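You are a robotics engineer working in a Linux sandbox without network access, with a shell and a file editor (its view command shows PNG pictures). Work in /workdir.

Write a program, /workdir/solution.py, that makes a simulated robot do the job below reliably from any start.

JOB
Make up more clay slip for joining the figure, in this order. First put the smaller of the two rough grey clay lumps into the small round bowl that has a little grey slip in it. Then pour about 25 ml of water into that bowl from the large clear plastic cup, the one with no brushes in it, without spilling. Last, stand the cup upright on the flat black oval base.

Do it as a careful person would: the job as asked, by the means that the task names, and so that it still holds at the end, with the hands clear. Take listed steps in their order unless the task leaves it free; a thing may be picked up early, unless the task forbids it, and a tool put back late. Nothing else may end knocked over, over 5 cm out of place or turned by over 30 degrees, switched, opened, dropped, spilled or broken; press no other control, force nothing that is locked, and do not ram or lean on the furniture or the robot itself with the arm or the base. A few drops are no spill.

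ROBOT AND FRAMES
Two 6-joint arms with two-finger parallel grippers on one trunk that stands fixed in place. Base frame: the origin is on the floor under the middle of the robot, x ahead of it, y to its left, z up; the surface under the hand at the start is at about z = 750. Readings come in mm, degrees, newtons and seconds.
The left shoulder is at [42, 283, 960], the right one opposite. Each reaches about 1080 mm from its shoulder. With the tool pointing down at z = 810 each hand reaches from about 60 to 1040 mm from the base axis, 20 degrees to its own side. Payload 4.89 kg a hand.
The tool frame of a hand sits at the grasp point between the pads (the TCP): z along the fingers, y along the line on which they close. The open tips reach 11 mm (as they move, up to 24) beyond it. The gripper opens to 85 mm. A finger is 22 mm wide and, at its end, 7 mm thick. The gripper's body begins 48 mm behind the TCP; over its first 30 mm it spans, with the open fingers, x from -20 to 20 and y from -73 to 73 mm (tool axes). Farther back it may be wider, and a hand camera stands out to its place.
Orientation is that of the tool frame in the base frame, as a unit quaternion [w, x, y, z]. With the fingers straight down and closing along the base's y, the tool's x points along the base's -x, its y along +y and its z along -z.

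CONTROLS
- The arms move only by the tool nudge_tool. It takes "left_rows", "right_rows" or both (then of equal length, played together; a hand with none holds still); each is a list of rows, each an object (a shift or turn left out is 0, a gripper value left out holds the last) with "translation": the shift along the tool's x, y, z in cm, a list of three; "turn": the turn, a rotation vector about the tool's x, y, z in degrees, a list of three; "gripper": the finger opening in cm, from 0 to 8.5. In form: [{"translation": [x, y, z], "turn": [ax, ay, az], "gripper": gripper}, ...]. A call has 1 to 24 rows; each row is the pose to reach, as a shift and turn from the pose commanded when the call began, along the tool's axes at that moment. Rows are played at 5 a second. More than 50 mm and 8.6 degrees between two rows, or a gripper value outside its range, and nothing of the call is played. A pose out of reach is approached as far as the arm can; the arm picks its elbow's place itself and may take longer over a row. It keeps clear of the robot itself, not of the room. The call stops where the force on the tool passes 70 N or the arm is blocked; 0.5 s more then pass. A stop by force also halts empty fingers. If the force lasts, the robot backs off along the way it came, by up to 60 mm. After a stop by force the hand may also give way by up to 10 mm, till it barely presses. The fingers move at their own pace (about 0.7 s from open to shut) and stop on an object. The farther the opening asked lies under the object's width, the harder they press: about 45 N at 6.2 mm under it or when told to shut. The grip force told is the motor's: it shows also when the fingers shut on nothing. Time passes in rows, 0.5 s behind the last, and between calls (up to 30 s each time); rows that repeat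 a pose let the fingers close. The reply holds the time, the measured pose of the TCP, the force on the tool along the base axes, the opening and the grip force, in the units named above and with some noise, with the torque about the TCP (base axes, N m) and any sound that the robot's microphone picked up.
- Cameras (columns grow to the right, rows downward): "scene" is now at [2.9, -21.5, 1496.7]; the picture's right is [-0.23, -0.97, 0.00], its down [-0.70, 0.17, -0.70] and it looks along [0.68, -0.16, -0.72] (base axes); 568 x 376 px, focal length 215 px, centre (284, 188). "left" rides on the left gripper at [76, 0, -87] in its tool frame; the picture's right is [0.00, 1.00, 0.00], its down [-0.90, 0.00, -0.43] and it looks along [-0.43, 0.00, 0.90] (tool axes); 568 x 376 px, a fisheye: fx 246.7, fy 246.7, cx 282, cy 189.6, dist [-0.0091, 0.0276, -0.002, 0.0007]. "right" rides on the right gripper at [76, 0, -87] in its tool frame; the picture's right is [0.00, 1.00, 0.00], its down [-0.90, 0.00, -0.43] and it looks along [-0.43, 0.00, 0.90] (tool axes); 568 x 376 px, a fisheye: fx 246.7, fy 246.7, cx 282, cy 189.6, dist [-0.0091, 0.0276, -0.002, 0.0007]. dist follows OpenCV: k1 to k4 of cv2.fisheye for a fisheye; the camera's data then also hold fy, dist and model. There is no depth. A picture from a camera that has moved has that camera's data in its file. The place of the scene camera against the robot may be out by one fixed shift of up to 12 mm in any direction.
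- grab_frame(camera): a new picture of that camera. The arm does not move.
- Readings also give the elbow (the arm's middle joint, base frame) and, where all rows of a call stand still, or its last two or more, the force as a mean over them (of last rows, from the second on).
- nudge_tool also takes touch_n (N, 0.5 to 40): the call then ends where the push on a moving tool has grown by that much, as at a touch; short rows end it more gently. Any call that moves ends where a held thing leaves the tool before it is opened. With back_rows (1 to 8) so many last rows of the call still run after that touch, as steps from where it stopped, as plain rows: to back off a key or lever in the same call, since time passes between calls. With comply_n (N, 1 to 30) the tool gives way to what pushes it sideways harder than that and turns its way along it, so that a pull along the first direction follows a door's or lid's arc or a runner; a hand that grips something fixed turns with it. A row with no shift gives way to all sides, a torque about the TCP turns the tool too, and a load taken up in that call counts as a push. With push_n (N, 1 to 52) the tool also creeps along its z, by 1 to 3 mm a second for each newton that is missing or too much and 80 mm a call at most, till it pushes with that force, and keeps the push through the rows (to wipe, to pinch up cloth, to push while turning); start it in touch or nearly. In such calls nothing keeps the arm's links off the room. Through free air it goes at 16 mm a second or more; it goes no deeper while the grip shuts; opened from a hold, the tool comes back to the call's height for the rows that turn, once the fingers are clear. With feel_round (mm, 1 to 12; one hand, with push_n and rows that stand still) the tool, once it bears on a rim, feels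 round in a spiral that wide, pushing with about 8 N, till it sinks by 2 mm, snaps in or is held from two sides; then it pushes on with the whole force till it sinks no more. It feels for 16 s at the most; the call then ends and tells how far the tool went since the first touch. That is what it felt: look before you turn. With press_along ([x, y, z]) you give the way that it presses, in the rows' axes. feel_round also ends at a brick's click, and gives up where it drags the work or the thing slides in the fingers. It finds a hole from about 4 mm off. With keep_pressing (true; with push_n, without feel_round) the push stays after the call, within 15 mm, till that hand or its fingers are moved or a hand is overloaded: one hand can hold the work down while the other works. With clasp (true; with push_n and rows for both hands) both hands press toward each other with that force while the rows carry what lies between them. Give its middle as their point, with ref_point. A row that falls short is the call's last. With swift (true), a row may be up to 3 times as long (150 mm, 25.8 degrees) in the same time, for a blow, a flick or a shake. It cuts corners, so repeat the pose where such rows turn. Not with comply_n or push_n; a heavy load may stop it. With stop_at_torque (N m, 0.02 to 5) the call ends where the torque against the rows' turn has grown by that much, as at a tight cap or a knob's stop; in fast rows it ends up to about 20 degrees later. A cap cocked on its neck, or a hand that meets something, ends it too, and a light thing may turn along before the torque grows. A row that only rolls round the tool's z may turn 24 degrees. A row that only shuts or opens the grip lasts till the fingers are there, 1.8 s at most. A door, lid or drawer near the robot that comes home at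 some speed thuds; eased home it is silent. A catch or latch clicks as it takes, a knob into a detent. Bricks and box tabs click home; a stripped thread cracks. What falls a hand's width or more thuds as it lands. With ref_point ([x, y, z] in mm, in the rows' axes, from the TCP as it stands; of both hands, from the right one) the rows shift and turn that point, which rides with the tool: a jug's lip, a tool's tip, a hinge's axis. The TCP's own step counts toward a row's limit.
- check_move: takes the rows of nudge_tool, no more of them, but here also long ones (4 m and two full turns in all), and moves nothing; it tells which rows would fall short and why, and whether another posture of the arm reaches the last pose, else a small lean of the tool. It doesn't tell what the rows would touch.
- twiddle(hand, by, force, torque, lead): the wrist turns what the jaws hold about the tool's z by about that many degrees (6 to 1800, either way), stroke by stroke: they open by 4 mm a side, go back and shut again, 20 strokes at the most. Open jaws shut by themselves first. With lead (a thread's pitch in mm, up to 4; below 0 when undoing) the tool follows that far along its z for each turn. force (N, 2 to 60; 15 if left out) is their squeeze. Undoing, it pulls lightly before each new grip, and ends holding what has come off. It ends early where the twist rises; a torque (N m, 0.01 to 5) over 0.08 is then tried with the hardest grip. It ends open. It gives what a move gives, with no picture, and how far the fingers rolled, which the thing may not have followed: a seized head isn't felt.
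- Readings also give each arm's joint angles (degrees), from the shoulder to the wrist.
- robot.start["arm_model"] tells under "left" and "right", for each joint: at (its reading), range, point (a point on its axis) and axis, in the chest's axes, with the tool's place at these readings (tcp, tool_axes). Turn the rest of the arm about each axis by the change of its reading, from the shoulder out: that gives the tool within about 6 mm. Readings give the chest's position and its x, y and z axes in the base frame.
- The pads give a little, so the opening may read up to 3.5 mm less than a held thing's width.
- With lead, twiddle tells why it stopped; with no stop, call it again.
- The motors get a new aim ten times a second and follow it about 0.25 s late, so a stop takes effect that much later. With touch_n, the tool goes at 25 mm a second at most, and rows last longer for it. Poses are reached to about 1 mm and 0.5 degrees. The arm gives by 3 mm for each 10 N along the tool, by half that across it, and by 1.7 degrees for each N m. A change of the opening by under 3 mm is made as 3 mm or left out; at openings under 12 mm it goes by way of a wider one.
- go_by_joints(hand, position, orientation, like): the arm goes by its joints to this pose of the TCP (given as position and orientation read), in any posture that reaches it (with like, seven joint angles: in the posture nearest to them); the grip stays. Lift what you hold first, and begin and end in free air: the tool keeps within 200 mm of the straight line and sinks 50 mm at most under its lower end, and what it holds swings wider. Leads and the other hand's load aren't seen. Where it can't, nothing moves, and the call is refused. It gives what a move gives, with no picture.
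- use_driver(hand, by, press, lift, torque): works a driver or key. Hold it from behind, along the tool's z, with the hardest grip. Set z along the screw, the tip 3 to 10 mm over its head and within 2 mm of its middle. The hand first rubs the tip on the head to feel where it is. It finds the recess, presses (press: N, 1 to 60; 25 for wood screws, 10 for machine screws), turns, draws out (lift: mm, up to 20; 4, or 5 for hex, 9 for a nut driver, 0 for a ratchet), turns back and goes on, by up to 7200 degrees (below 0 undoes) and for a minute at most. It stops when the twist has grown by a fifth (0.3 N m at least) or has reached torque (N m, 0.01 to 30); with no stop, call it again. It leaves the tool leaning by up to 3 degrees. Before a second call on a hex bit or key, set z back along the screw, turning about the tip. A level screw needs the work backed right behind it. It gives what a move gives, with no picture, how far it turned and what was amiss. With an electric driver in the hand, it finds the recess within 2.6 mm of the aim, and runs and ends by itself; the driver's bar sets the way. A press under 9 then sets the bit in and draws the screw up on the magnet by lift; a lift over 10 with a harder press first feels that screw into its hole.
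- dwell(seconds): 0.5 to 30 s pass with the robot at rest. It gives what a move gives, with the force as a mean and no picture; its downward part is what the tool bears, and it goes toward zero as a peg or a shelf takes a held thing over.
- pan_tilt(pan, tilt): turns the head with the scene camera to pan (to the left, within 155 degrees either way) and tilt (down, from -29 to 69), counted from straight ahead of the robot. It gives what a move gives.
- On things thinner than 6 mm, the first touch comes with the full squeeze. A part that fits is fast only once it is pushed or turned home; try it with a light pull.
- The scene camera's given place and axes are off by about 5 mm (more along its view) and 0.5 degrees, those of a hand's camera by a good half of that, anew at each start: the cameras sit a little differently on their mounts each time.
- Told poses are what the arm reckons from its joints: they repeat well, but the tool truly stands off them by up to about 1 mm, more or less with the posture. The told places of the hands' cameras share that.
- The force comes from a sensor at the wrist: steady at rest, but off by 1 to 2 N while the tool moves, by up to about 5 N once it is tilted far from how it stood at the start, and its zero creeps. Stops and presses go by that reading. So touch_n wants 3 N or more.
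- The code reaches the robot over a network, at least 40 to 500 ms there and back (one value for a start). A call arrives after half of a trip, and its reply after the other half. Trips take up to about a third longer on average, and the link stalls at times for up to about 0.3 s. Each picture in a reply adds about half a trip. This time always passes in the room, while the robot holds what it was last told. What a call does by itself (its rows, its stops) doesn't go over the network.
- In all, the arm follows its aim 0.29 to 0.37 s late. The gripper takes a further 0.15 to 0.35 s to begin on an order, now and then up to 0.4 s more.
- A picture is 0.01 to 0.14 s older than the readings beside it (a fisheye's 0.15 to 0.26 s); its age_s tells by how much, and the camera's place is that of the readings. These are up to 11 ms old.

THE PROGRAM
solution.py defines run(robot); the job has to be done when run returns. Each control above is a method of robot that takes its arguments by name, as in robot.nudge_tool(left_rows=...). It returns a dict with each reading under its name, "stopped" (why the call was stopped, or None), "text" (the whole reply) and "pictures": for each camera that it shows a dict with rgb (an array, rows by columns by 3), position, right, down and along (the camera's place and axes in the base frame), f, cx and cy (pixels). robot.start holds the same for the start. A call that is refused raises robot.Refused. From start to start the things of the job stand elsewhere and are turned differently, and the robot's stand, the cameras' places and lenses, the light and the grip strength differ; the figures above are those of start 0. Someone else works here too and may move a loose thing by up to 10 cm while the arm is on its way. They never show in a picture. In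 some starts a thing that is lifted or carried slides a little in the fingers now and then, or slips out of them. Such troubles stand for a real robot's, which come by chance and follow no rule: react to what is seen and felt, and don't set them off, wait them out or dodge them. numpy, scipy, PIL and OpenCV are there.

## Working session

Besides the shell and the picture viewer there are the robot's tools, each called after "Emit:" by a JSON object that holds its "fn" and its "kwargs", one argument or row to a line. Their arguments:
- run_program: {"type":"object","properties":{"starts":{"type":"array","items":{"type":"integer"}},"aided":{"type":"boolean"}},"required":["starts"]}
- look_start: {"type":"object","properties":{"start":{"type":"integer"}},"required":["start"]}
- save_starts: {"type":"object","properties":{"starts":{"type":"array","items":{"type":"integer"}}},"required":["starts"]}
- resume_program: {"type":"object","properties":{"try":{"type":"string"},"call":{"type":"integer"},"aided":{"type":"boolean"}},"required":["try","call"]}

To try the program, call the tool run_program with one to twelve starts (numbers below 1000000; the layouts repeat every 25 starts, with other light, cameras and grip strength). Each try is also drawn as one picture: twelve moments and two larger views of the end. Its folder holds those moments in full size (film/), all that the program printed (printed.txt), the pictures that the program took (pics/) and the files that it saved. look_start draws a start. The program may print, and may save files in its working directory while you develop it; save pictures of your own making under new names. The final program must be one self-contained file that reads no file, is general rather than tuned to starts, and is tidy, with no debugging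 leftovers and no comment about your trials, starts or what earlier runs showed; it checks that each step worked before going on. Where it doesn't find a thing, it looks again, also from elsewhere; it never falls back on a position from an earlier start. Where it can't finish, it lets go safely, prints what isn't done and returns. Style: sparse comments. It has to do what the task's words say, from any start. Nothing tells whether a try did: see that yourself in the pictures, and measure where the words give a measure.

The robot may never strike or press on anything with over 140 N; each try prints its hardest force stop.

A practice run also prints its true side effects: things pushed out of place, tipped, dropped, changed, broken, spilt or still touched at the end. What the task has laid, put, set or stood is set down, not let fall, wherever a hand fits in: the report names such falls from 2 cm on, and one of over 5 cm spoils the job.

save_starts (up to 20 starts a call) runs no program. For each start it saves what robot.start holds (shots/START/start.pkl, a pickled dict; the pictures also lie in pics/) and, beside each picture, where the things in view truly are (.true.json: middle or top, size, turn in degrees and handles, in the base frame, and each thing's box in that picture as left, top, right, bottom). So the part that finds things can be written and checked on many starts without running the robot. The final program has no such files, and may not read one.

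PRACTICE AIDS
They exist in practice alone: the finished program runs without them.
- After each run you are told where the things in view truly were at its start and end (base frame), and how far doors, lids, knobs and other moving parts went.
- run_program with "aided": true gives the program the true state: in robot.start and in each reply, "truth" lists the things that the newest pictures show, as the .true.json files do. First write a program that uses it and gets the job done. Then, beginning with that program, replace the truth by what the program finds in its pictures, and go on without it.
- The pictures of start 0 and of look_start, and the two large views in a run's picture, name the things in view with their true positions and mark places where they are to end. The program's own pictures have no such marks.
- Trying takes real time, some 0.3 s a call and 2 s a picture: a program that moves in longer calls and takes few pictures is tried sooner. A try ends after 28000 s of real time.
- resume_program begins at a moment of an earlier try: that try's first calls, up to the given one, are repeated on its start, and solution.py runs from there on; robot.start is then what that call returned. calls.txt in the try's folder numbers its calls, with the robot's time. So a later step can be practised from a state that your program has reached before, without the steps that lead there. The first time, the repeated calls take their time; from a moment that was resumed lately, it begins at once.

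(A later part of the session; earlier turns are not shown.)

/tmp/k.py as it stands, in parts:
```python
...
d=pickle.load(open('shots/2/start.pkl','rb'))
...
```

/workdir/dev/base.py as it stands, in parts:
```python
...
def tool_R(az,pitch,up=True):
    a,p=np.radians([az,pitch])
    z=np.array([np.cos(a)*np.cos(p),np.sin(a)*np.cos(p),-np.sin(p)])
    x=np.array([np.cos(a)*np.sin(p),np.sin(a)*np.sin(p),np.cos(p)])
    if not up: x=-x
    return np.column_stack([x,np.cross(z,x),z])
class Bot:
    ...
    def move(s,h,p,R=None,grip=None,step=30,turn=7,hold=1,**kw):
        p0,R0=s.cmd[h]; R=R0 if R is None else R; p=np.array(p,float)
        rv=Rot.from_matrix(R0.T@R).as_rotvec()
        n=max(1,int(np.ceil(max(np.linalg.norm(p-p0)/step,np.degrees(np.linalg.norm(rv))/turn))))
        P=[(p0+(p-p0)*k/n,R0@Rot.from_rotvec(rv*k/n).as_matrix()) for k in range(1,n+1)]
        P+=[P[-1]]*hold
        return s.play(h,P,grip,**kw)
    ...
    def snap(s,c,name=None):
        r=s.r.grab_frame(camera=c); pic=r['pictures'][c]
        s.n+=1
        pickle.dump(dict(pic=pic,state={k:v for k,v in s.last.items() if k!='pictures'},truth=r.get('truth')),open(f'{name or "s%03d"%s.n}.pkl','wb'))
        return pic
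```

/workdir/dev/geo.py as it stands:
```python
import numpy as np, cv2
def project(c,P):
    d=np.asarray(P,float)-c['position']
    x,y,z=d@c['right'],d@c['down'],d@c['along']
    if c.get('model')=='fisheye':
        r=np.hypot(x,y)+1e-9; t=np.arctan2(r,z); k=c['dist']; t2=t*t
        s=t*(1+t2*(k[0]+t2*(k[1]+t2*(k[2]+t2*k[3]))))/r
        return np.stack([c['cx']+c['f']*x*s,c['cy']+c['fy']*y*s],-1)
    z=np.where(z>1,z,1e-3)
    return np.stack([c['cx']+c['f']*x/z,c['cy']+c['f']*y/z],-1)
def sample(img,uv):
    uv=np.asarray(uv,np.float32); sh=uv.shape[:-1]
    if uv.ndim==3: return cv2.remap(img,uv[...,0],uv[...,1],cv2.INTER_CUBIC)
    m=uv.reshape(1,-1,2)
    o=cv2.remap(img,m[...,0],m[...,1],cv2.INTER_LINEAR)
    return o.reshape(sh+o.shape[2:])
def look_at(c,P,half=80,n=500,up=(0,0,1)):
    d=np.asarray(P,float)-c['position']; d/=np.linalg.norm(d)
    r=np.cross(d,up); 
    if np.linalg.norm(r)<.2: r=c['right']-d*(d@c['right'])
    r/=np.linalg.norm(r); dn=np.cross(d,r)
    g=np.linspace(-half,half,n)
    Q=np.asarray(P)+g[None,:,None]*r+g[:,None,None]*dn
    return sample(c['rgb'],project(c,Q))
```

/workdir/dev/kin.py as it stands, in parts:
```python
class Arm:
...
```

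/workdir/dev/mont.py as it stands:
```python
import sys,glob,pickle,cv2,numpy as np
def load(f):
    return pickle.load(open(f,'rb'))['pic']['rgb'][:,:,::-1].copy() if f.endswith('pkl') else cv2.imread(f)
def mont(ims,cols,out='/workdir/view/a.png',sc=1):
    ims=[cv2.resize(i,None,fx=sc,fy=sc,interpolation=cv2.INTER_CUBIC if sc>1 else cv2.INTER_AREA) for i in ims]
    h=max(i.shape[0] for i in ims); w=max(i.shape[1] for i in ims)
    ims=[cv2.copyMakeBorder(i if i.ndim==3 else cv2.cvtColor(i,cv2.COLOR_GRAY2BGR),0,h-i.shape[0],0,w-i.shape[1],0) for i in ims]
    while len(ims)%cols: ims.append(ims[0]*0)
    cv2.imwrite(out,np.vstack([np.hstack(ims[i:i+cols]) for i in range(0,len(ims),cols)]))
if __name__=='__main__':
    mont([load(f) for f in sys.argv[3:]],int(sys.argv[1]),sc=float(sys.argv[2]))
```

View /workdir/view/a.png

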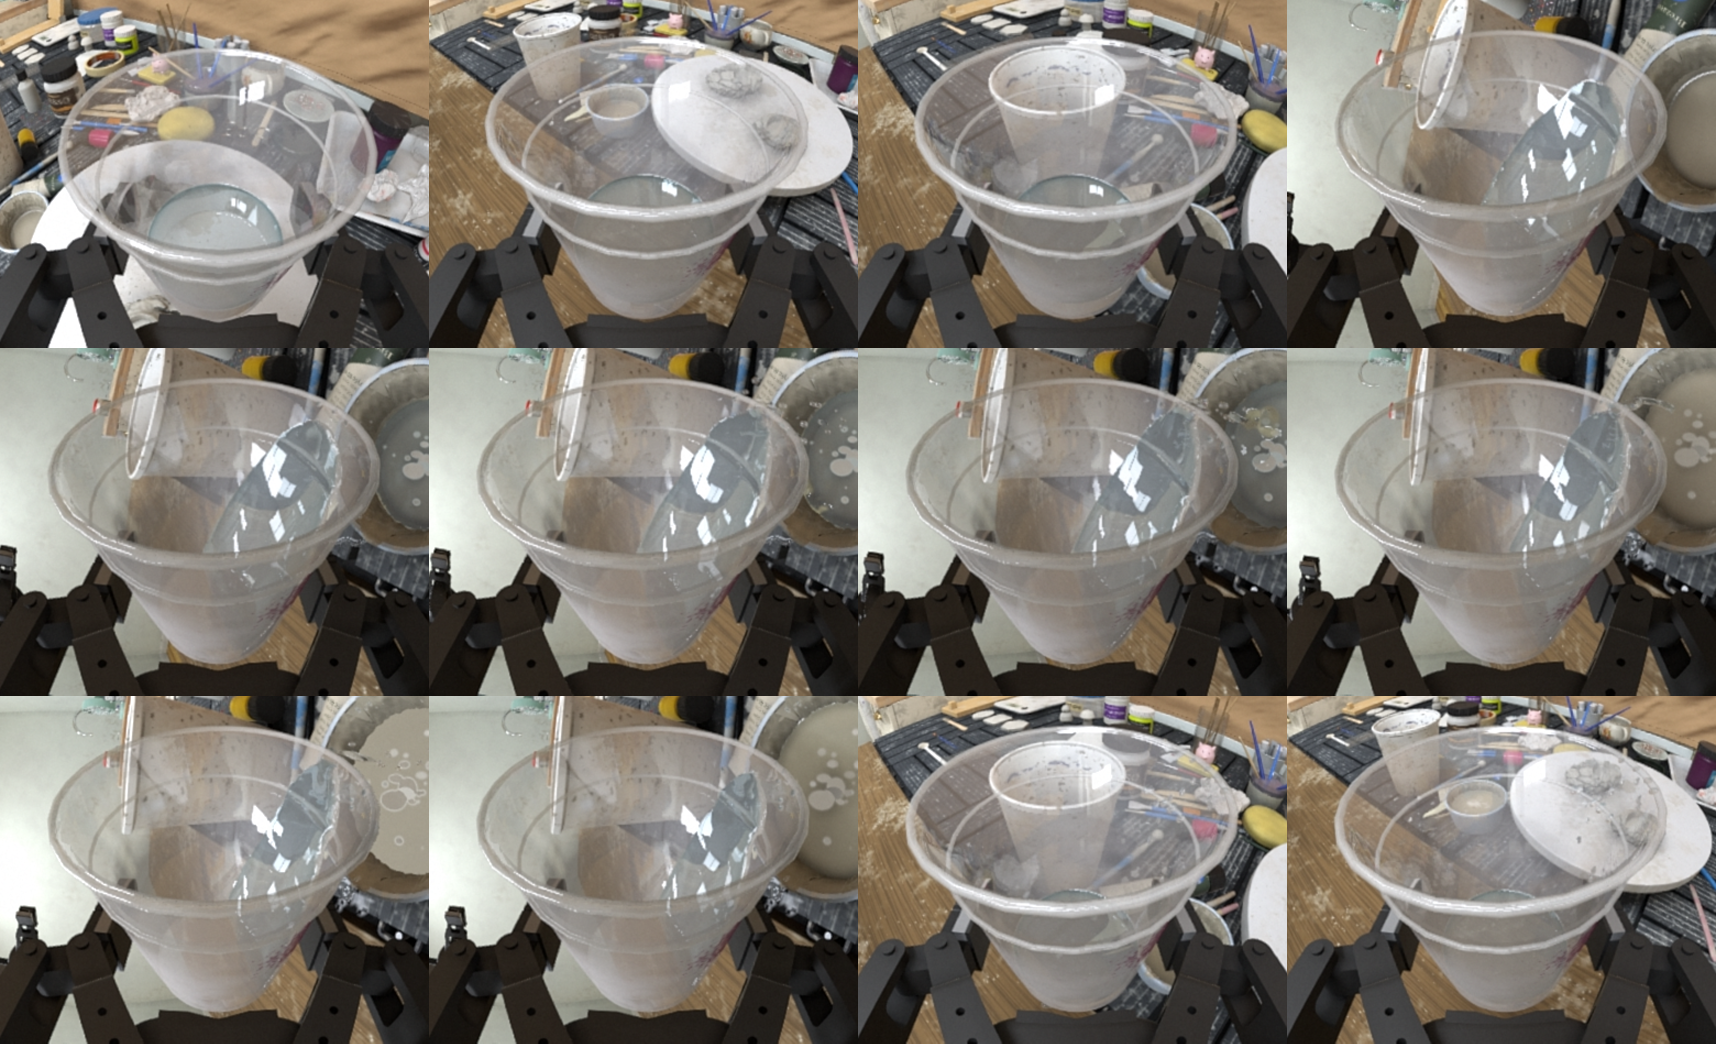

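View /workdir/view/b.png

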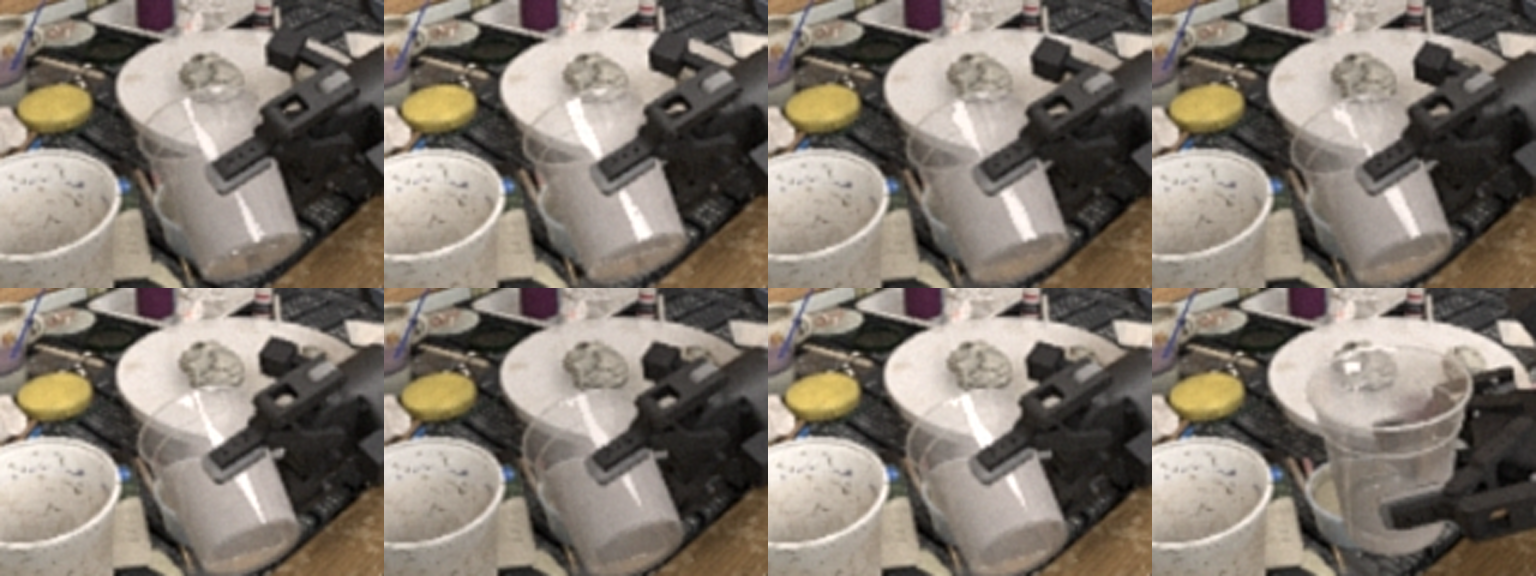

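```bash
cd /workdir
cat > dev/e4.py <<'E'
def run(robot):
    np.set_printoptions(precision=2,suppress=True)
    b=Bot(robot); d=robot.start
    A={h:Arm(d['arm_model'][h],h,np.array(d['chest position'])) for h in ('left','right')}
    tr=lambda r,n:[(t['centre'],t.get('corners'),t.get('top_z',t.get('yaw'))) for t in r['truth'] if n in t['name']]
    R=tool_R(10,50,False)
    b.move('right',[560,-150,1100]); b.move('right',[450,-150,1100],tool_R(190,45,True)); b.snap('right','t0')
    b.move('right',[450,0,1100],tool_R(190,45,True)); b.snap('right','t1')
    b.move('right',[450,-150,1100],tool_R(0,90,False))
    lump=np.array([632,72,820.]); bowl=np.array([593,277,750.])
    R=tool_R(-80,90,False)
    b.move('left',lump+[0,0,150],R); b.snap('left','a0')
    b.move('left',lump+[0,0,60],R,grip=70); b.snap('left','a1')
    g=lump+[0,0,14]
    r=b.move('left',g,R,step=10,touch_n=5); b.snap('left','a2')
    for w in [52,49,46,43,40]:
        r=b.move('left',g,R,grip=w,hold=5); print(w,r['left_gripper_width'],r['left_grasp_force'],tr(r,'small clay'))
        if r['left_grasp_force']>15: break
    b.snap('left','a3')
    r=b.move('left',g+[0,0,30],R,step=10); b.snap('left','a4'); print(r['left_gripper_width'],r['left_grasp_force'],tr(r,'small clay'))
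    R=tool_R(-60,90,False)
    r=b.move('left',[*bowl[:2],g[2]+30],R,step=15); b.snap('left','a5'); print(r['left_gripper_width'],r['left_grasp_force'],tr(r,'small clay'))
    r=b.move('left',[*bowl[:2],825],R,step=15); b.snap('left','a6')
    b.move('right',[470,90,960],tool_R(60,70,False)); b.snap('right','r0')
    r=b.move('left',[*bowl[:2],778],R,step=3,touch_n=3.5); b.snap('left','a7'); b.snap('right','r1'); print(r['left_position'],r['left_contact_force'],tr(r,'small clay'),tr(r,'bowl'))
    p=np.array(r['left_position']); w=r['left_gripper_width']
    r=b.move('left',p+[0,0,1],R,grip=w+6,hold=5); b.snap('left','a8'); print(r['left_gripper_width'],r['left_grasp_force'],r['left_contact_force'],tr(r,'small clay'),tr(r,'bowl'))
    r=b.move('left',p+[0,0,60],R,step=8); b.snap('left','a9'); print(tr(r,'small clay'),tr(r,'bowl'))
    r=b.move('left',p+[0,0,140]+R[:,0]*-60,R,grip=85); b.snap('left','a10')
E
cat dev/base.py dev/kin.py dev/e4.py > solution.py
```

```text
(no output)
```

Emit:
{"fn": "run_program", "kwargs": {
  "starts": [2],
  "aided": true
}}

```text
start 2: the program ran to its end; ended at 48 s after 35 calls; force stops 0; side effects: slip bowl was pushed out of place; slip bowl is still touched; clay small is still touched; picture: runs/006_start2/film.png
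truly, at the start (base frame, mm): small clay lump middle [632.0, 72.0, 820.0]; slip bowl middle [593.0, 277.0, 770.0], turned -90.0 degrees; clear water cup middle [780.0, -148.0, 804.0], turned -142.0 degrees; black oval base middle [344.0, -139.0, 754.0], turned 43.0 degrees; spray button middle [635.0, -141.0, 876.0], slid to -0.0 (shut 0.0, open 6.0); big clay lump middle [702.0, 157.0, 821.0]; clay-crusted tub middle [600.0, 426.0, 812.0], turned -50.0 degrees; blue paint tube middle [648.0, 322.0, 761.0], turned -36.0 degrees; turntable plate middle [686.0, 115.0, 804.0], turned to -0.0 degrees (shut 0.0, open 360.0); pink-tipped stick middle [666.0, 263.0, 754.0], turned -31.0 degrees; grey wooden stick middle [675.0, 272.0, 754.0], turned -26.0 degrees; small spray bottle middle [635.0, -141.0, 807.0], turned -90.0 degrees; cream plastic smoother middle [572.0, 340.0, 751.0], turned -6.0 degrees; blue ball tool middle [646.0, 379.0, 756.0], turned 176.0 degrees; lid middle [657.0, 414.0, 764.0], turned -16.0 degrees; lid middle [745.0, 354.0, 764.0], turned -150.0 degrees
truly, at the end (base frame, mm): small clay lump middle [622.0, 225.0, 909.0]; slip bowl middle [623.0, 225.0, 912.0], turned -90.0 degrees; clear water cup middle [780.0, -148.0, 804.0], turned -142.0 degrees; black oval base middle [344.0, -139.0, 754.0], turned 43.0 degrees; big clay lump middle [703.0, 157.0, 821.0]; turntable plate middle [686.0, 115.0, 804.0], turned to -1.2 degrees (shut 0.0, open 360.0); pink-tipped stick middle [666.0, 263.0, 754.0], turned -31.0 degrees; grey wooden stick middle [675.0, 272.0, 754.0], turned -26.0 degrees; blue paint tube middle [648.0, 322.0, 761.0], turned -36.0 degrees; toothpick middle [572.0, 320.0, 751.0], turned -29.0 degrees; cream plastic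 smoother middle [572.0, 340.0, 751.0], turned -6.0 degrees; blue ball tool middle [646.0, 379.0, 756.0], turned 176.0 degrees; clay-crusted tub middle [600.0, 426.0, 812.0], turned -50.0 degrees; pink paint pot middle [755.0, 337.0, 764.0], turned -150.0 degrees; lid middle [745.0, 354.0, 764.0], turned -150.0 degrees; lid middle [657.0, 414.0, 764.0], turned -16.0 degrees
truly, parts that move: spray button slides from 0 (shut) to 6 (open) mm: -0 at the start, -0 to -0 on the way, -0 at the end; turntable plate turns from 0 (shut) to 360 (open) degrees: -0 at the start, -1.2 to -0 on the way, -1.2 at the end
52 52.5 0.1 [([632.0, 72.0, 820.0], [[656.0, 70.0, 824.0], [627.0, 104.0, 818.0], [608.0, 70.0, 815.0], [638.0, 46.0, 821.0]], 835.0)]
49 49.1 0.1 [([632.0, 72.0, 820.0], [[656.0, 70.0, 824.0], [627.0, 104.0, 818.0], [608.0, 70.0, 815.0], [638.0, 46.0, 821.0]], 835.0)]
46 46.3 0.0 [([632.0, 72.0, 820.0], [[657.0, 63.0, 819.0], [627.0, 104.0, 818.0], [609.0, 70.0, 815.0], [638.0, 46.0, 821.0]], 835.0)]
43 42.1 2.8 [([631.0, 73.0, 820.0], [[654.0, 56.0, 819.0], [634.0, 101.0, 816.0], [616.0, 97.0, 819.0], [623.0, 50.0, 823.0]], 836.0)]
40 40.0 3.9 [([631.0, 73.0, 820.0], [[654.0, 56.0, 819.0], [634.0, 101.0, 816.0], [616.0, 98.0, 820.0], [623.0, 50.0, 823.0]], 836.0)]
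39.5 2.5 [([631.0, 73.0, 850.0], [[654.0, 56.0, 848.0], [634.0, 101.0, 846.0], [616.0, 98.0, 850.0], [623.0, 50.0, 853.0]], 866.0)]
39.5 3.1 [([592.0, 277.0, 850.0], [[619.0, 269.0, 848.0], [585.0, 305.0, 846.0], [569.0, 295.0, 849.0], [592.0, 253.0, 853.0]], 865.0)]
[593.4, 276.8, 778.4] [0.1, 0.3, 1.5] [([592.0, 277.0, 764.0], [[619.0, 269.0, 762.0], [585.0, 305.0, 761.0], [570.0, 295.0, 765.0], [592.0, 253.0, 768.0]], 780.0)] [([593.0, 277.0, 770.0], None, -90.0)]
45.2 0.1 [-0.4, 0.2, -0.8] [([592.0, 277.0, 767.0], [[619.0, 269.0, 765.0], [585.0, 305.0, 763.0], [570.0, 295.0, 767.0], [592.0, 253.0, 770.0]], 782.0)] [([593.0, 277.0, 771.0], None, -90.0)]
[([592.0, 277.0, 825.0], [[619.0, 268.0, 824.0], [585.0, 305.0, 821.0], [570.0, 295.0, 825.0], [592.0, 253.0, 829.0]], 841.0)] [([593.0, 277.0, 830.0], None, -90.0)]
```

```bash
cd /workdir/runs/006_start2; python3 ../../dev/mont.py 3 1 t0.pkl t1.pkl a1.pkl a3.pkl a6.pkl a7.pkl a9.pkl r0.pkl r1.pkl
```

```text
(no output)
```

View /workdir/view/a.png

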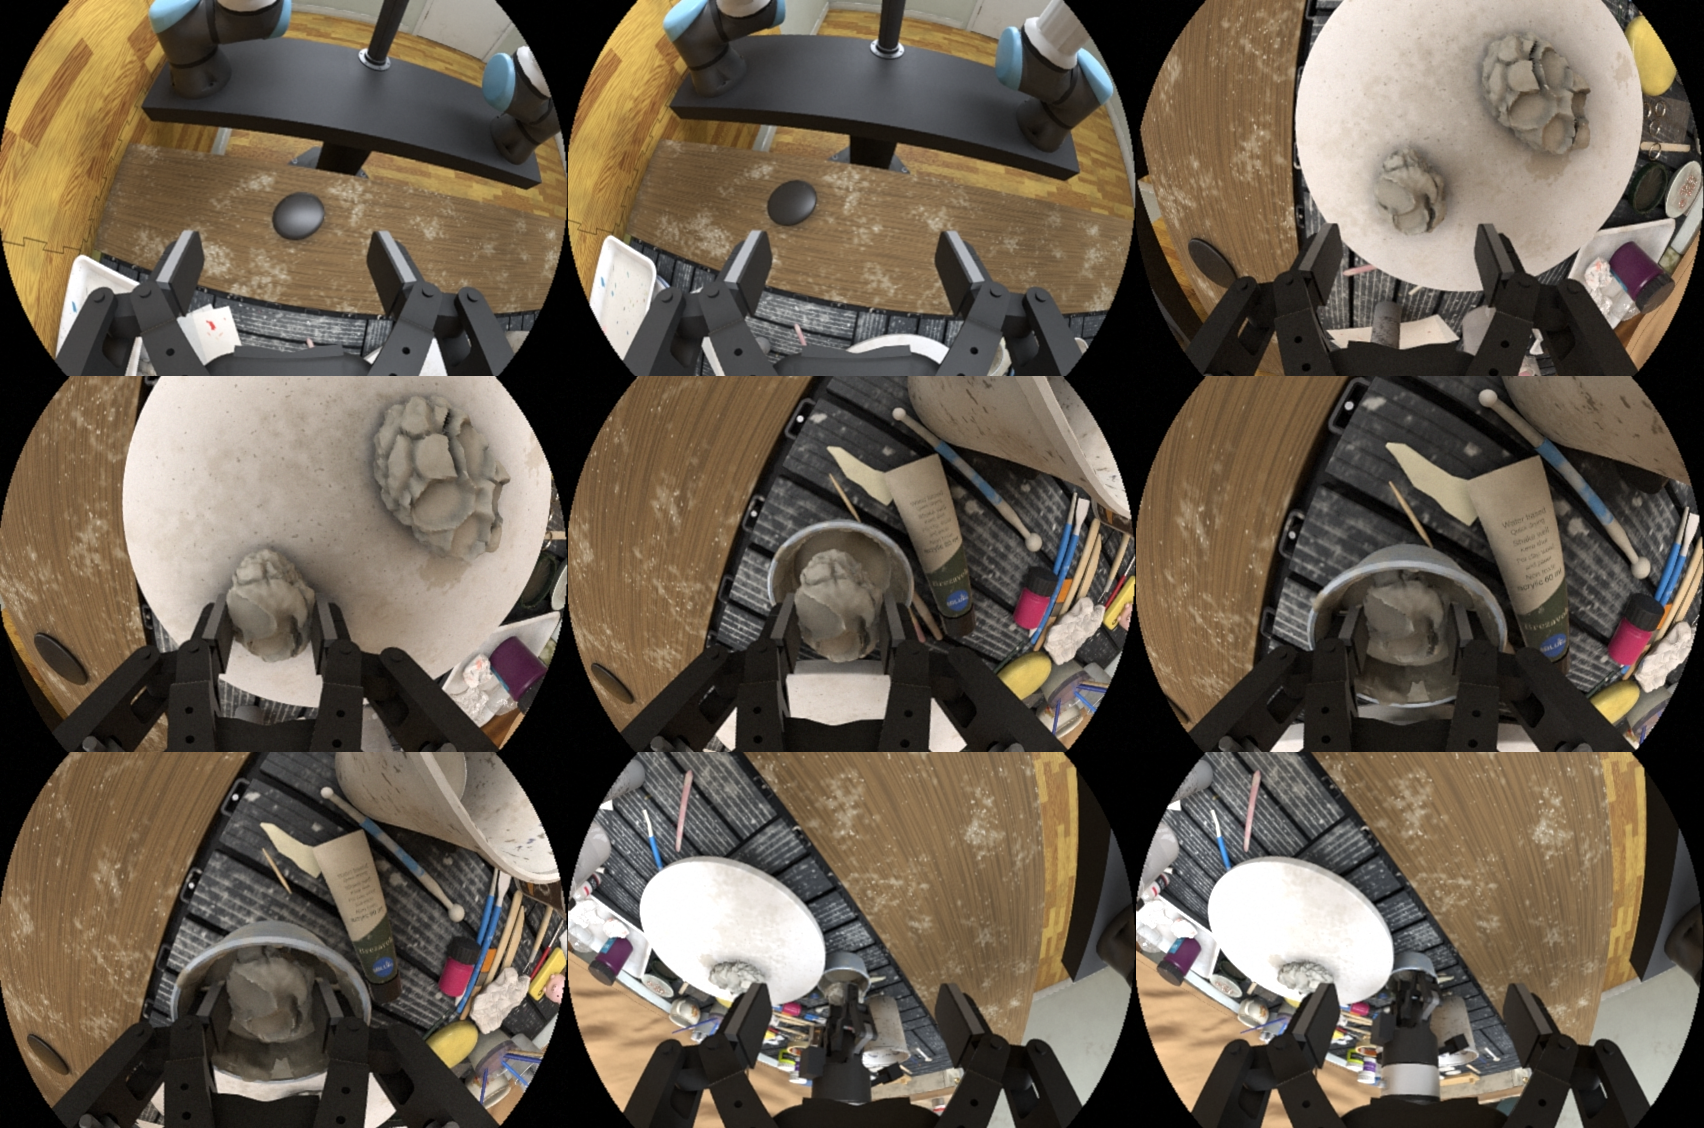

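```bash
cd /workdir
cat > dev/e5.py <<'E'
def run(robot):
    np.set_printoptions(precision=2,suppress=True)
    b=Bot(robot); d=robot.start
    tr=lambda r,n:[(t['centre'],t.get('top_z',t.get('yaw'))) for t in r['truth'] if n in t['name']]
    bowl=np.array([593,277,0.])
    R=tool_R(-60,90,False)
    b.move('left',bowl+[0,0,880],R,grip=30)
    for z in [806,800,795,790,785,780]:
        b.move('left',bowl+[0,0,z],R,step=10,grip=30)
        o=[]
        for w in range(36,80,4):
            r=b.move('left',bowl+[0,0,z],R,grip=w,hold=3); o.append((w,r['left_gripper_width'],r['left_grasp_force'],r['left_contact_force'][2]))
            if r['left_gripper_width']<w-2 or abs(r['left_contact_force'][2])>8: break
        print(z,o[-3:],tr(r,'bowl'))
        b.move('left',bowl+[0,0,z],R,grip=30,hold=3)
    b.move('left',bowl+[0,0,900],R,step=20)
E
cat dev/base.py dev/kin.py dev/e5.py > solution.py
python3 - <<'E'
import sys; sys.path.insert(0,'/workdir/dev')
from geo import *; from mont import *; import pickle
ims=[]
for n in ['t0','t1']:
    c=pickle.load(open(f'/workdir/runs/006_start2/{n}.pkl','rb'))['pic']
    X,Y=np.meshgrid(np.arange(-200,300,2.),np.arange(-650,650,2.),indexing='ij')
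    im=sample(c['rgb'],project(c,np.stack([X,Y,0*X+797],-1)))[:,:,::-1].copy()
    for x in range(-200,300,100): cv2.line(im,(0,(x+200)//2),(650,(x+200)//2),(0,255,0)); cv2.putText(im,str(x),(2,(x+200)//2+12),0,.4,(0,255,255))
    for y in (-500,0,500): cv2.line(im,((y+650)//2,0),((y+650)//2,250),(0,255,0))
    ims.append(im)
mont(ims,2)
E
```

```text
(no output)
```

Emit:
{"fn": "run_program", "kwargs": {
  "starts": [2],
  "aided": true
}}

```text
start 2: the program ran to its end; ended at 142 s after 80 calls; force stops 0; side effects: none; picture: runs/007_start2/film.png
truly, at the start (base frame, mm): small clay lump middle [632.0, 72.0, 820.0]; slip bowl middle [593.0, 277.0, 770.0], turned -90.0 degrees; clear water cup middle [780.0, -148.0, 804.0], turned -142.0 degrees; black oval base middle [344.0, -139.0, 754.0], turned 43.0 degrees; spray button middle [635.0, -141.0, 876.0], slid to -0.0 (shut 0.0, open 6.0); big clay lump middle [702.0, 157.0, 821.0]; clay-crusted tub middle [600.0, 426.0, 812.0], turned -50.0 degrees; blue paint tube middle [648.0, 322.0, 761.0], turned -36.0 degrees; turntable plate middle [686.0, 115.0, 804.0], turned to -0.0 degrees (shut 0.0, open 360.0); pink-tipped stick middle [666.0, 263.0, 754.0], turned -31.0 degrees; grey wooden stick middle [675.0, 272.0, 754.0], turned -26.0 degrees; small spray bottle middle [635.0, -141.0, 807.0], turned -90.0 degrees; cream plastic smoother middle [572.0, 340.0, 751.0], turned -6.0 degrees; blue ball tool middle [646.0, 379.0, 756.0], turned 176.0 degrees; lid middle [657.0, 414.0, 764.0], turned -16.0 degrees; lid middle [745.0, 354.0, 764.0], turned -150.0 degrees
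truly, at the end (base frame, mm): small clay lump middle [632.0, 72.0, 820.0]; slip bowl middle [554.0, 254.0, 770.0], turned -83.0 degrees; clear water cup middle [780.0, -148.0, 804.0], turned -142.0 degrees; black oval base middle [344.0, -139.0, 754.0], turned 43.0 degrees; blue paint tube middle [648.0, 322.0, 761.0], turned -36.0 degrees; cream plastic smoother middle [572.0, 340.0, 751.0], turned -6.0 degrees; pink-tipped stick middle [666.0, 263.0, 754.0], turned -31.0 degrees; grey wooden stick middle [675.0, 272.0, 754.0], turned -26.0 degrees; clay-crusted tub middle [600.0, 426.0, 812.0], turned -50.0 degrees; big clay lump middle [702.0, 157.0, 821.0]; blue ball tool middle [646.0, 379.0, 756.0], turned 176.0 degrees; lid middle [657.0, 414.0, 764.0], turned -16.0 degrees; turntable plate middle [686.0, 115.0, 804.0], turned to -0.0 degrees (shut 0.0, open 360.0); lid middle [745.0, 354.0, 764.0], turned -150.0 degrees; pink paint pot middle [755.0, 337.0, 764.0], turned -150.0 degrees; blue cone tool middle [769.0, 370.0, 754.0], turned -60.0 degrees
truly, parts that move: spray button slides from 0 (shut) to 6 (open) mm: -0 at the start, -0 to -0 on the way, -0 at the end; turntable plate turns from 0 (shut) to 360 (open) degrees: -0 at the start, -0 to -0 on the way, -0 at the end
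806 [(68, 69.2, 0.0, -0.2), (72, 73.6, 0.1, -0.4), (76, 76.4, 0.1, 0.0)] [([591.0, 279.0, 770.0], -88.0)]
800 [(68, 68.1, 0.1, -0.2), (72, 72.0, 0.1, -0.1), (76, 75.9, 0.1, 0.2)] [([576.0, 269.0, 770.0], -88.0)]
795 [(68, 68.1, 0.0, -0.1), (72, 72.0, 0.0, 0.0), (76, 75.9, 0.2, 0.1)] [([553.0, 253.0, 770.0], -83.0)]
790 [(68, 68.1, 0.1, 0.4), (72, 72.0, 0.0, 0.2), (76, 75.9, 0.1, 0.6)] [([553.0, 253.0, 770.0], -83.0)]
785 [(68, 68.4, 0.1, 0.4), (72, 72.3, 0.0, 0.1), (76, 76.4, 0.1, 0.4)] [([553.0, 253.0, 770.0], -83.0)]
780 [(68, 68.4, 0.1, 0.3), (72, 72.3, 0.1, 0.3), (76, 76.4, 0.1, 0.4)] [([554.0, 254.0, 770.0], -83.0)]
```

View /workdir/view/a.png

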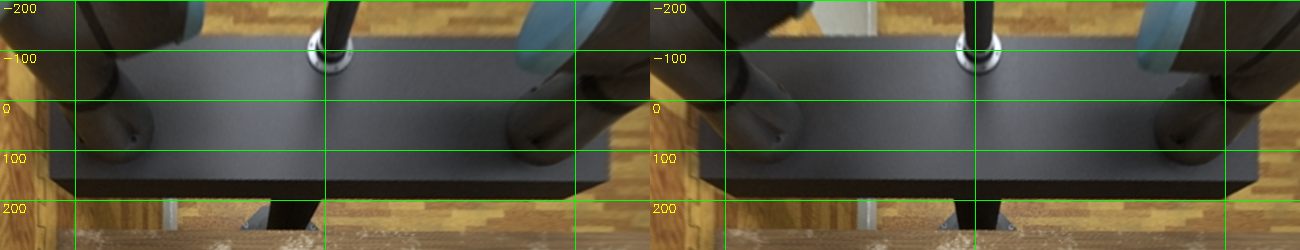

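```bash
cd /workdir
cat > dev/e5.py <<'E'
def run(robot):
    np.set_printoptions(precision=2,suppress=True)
    b=Bot(robot); d=robot.start
    tr=lambda r:np.array([t['centre'] for t in r['truth'] if 'slip bowl' in t['name']][0])*[1,1,0]
    bowl=np.array([593,277,0.])
    R=tool_R(-90,90,False)
    b.move('left',bowl+[0,0,880],R,grip=40); b.snap('left')
    for z in [804,798,792,788,784,780]:
        o=[]
        for s in (-1,1):
            b.move('left',bowl+[0,0,z],R,step=10)
            r=b.move('left',bowl+[s*18,0,z],R,step=2); n=tr(r); o.append(18-s*(n-bowl)[0]); bowl=n
        print(z,o,r['left_gripper_width'],bowl)
    b.move('left',bowl+[0,0,780],R,step=20)
    r=b.move('left',bowl+[0,0,760],R,step=2,touch_n=4); print(r['left_position'],r['left_contact_force'])
    b.move('left',bowl+[0,0,900],R,step=20)
    for w in (85,70,55,40,20):
        b.move('left',[430,200,790],R,grip=w)
        r=b.move('left',[430,200,750],R,step=2,touch_n=4); print(w,r['left_position'],r['left_contact_force'])
        b.move('left',[430,200,790],R)
E
cat dev/base.py dev/kin.py dev/e5.py > solution.py
```

```text
(no output)
```

Emit:
{"fn": "run_program", "kwargs": {
  "starts": [2],
  "aided": true
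}}

```text
start 2: the program ran to its end; ended at 85 s after 44 calls; force stops 0; side effects: none; picture: runs/008_start2/film.png
truly, at the start (base frame, mm): small clay lump middle [632.0, 72.0, 820.0]; slip bowl middle [593.0, 277.0, 770.0], turned -90.0 degrees; clear water cup middle [780.0, -148.0, 804.0], turned -142.0 degrees; black oval base middle [344.0, -139.0, 754.0], turned 43.0 degrees; spray button middle [635.0, -141.0, 876.0], slid to -0.0 (shut 0.0, open 6.0); big clay lump middle [702.0, 157.0, 821.0]; clay-crusted tub middle [600.0, 426.0, 812.0], turned -50.0 degrees; blue paint tube middle [648.0, 322.0, 761.0], turned -36.0 degrees; turntable plate middle [686.0, 115.0, 804.0], turned to -0.0 degrees (shut 0.0, open 360.0); pink-tipped stick middle [666.0, 263.0, 754.0], turned -31.0 degrees; grey wooden stick middle [675.0, 272.0, 754.0], turned -26.0 degrees; small spray bottle middle [635.0, -141.0, 807.0], turned -90.0 degrees; cream plastic smoother middle [572.0, 340.0, 751.0], turned -6.0 degrees; blue ball tool middle [646.0, 379.0, 756.0], turned 176.0 degrees; lid middle [657.0, 414.0, 764.0], turned -16.0 degrees; lid middle [745.0, 354.0, 764.0], turned -150.0 degrees
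truly, at the end (base frame, mm): small clay lump middle [632.0, 72.0, 820.0]; slip bowl middle [594.0, 273.0, 770.0], turned -79.0 degrees; clear water cup middle [780.0, -148.0, 804.0], turned -142.0 degrees; black oval base middle [344.0, -139.0, 754.0], turned 43.0 degrees; toothpick middle [572.0, 320.0, 751.0], turned -29.0 degrees; cream plastic smoother middle [572.0, 340.0, 751.0], turned -6.0 degrees; pink-tipped stick middle [666.0, 263.0, 754.0], turned -31.0 degrees; blue paint tube middle [648.0, 322.0, 761.0], turned -36.0 degrees; grey wooden stick middle [675.0, 272.0, 754.0], turned -26.0 degrees; spray button middle [635.0, -141.0, 876.0], slid to -0.0 (shut 0.0, open 6.0); turntable plate middle [686.0, 115.0, 804.0], turned to 0.0 degrees (shut 0.0, open 360.0); big clay lump middle [702.0, 157.0, 821.0]; clay-crusted tub middle [600.0, 426.0, 812.0], turned -50.0 degrees; blue ball tool middle [646.0, 379.0, 756.0], turned 176.0 degrees; lid middle [657.0, 414.0, 764.0], turned -16.0 degrees; pink smoothing stick middle [619.0, -54.0, 752.0], turned -149.0 degrees
truly, parts that move: spray button slides from 0 (shut) to 6 (open) mm: -0 at the start, -0 to -0 on the way, -0 at the end; turntable plate turns from 0 (shut) to 360 (open) degrees: -0 at the start, -0 to -0 on the way, 0 at the end
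804 [np.float64(6.0), np.float64(6.0)] 40.0 [593. 276.   0.]
798 [np.float64(5.0), np.float64(4.0)] 40.0 [594. 275.   0.]
792 [np.float64(3.0), np.float64(3.0)] 40.0 [594. 275.   0.]
788 [np.float64(3.0), np.float64(2.0)] 40.0 [595. 275.   0.]
784 [np.float64(2.0), np.float64(2.0)] 40.0 [595. 273.   0.]
780 [np.float64(1.0), np.float64(1.0)] 40.0 [595. 272.   0.]
stopped stopped in row 5 (left hand): the force on the tool changed by as much as was asked; the commanded pose now lies on the row's line, as far along as the tool got
[595.4, 272.0, 776.4] [-0.4, 0.0, 0.7]
stopped stopped in row 17 (left hand): the force on the tool changed by as much as was asked; the commanded pose now lies on the row's line, as far along as the tool got
85 [430.2, 199.0, 761.0] [0.1, 0.4, 1.2]
stopped stopped in row 14 (left hand): the force on the tool changed by as much as was asked; the commanded pose now lies on the row's line, as far along as the tool got
70 [429.9, 200.1, 766.4] [-0.1, 0.0, 0.7]
stopped stopped in row 12 (left hand): the force on the tool changed by as much as was asked; the commanded pose now lies on the row's line, as far along as the tool got
55 [429.8, 200.0, 769.7] [-0.3, 0.2, 0.7]
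stopped stopped in row 11 (left hand): the force on the tool changed by as much as was asked; the commanded pose now lies on the row's line, as far along as the tool got
40 [430.2, 200.1, 772.4] [0.0, 0.0, 0.9]
stopped stopped in row 10 (left hand): the force on the tool changed by as much as was asked; the commanded pose now lies on the row's line, as far along as the tool got
20 [430.0, 200.0, 774.1] [-0.4, 0.0, 1.4]
```

```bash
cd /workdir
python3 - <<'E'
import sys; sys.path.insert(0,'/workdir/dev')
from geo import *; from mont import *; import pickle
ims=[];ims2=[]
for n in ['a3','a5','w0','w1','p60_1','u1']:
    c=pickle.load(open(f'/workdir/runs/005_start2/{n}.pkl','rb'))['pic']
    im=cv2.GaussianBlur(c['rgb'].astype(np.float32),(0,0),.8)+4
    l=np.log(im); ch=(l[...,1]+l[...,2])/2-l[...,0]
    s=(slice(150,340),slice(190,430))
    ims.append(c['rgb'][s][:,:,::-1].copy()); ims2.append(np.clip(128+(ch[s]+.03)*700,0,255).astype(np.uint8))
mont(ims[:3]+ims2[:3]+ims[3:]+ims2[3:],3,sc=1.7)
E
```

```text
(no output)
```

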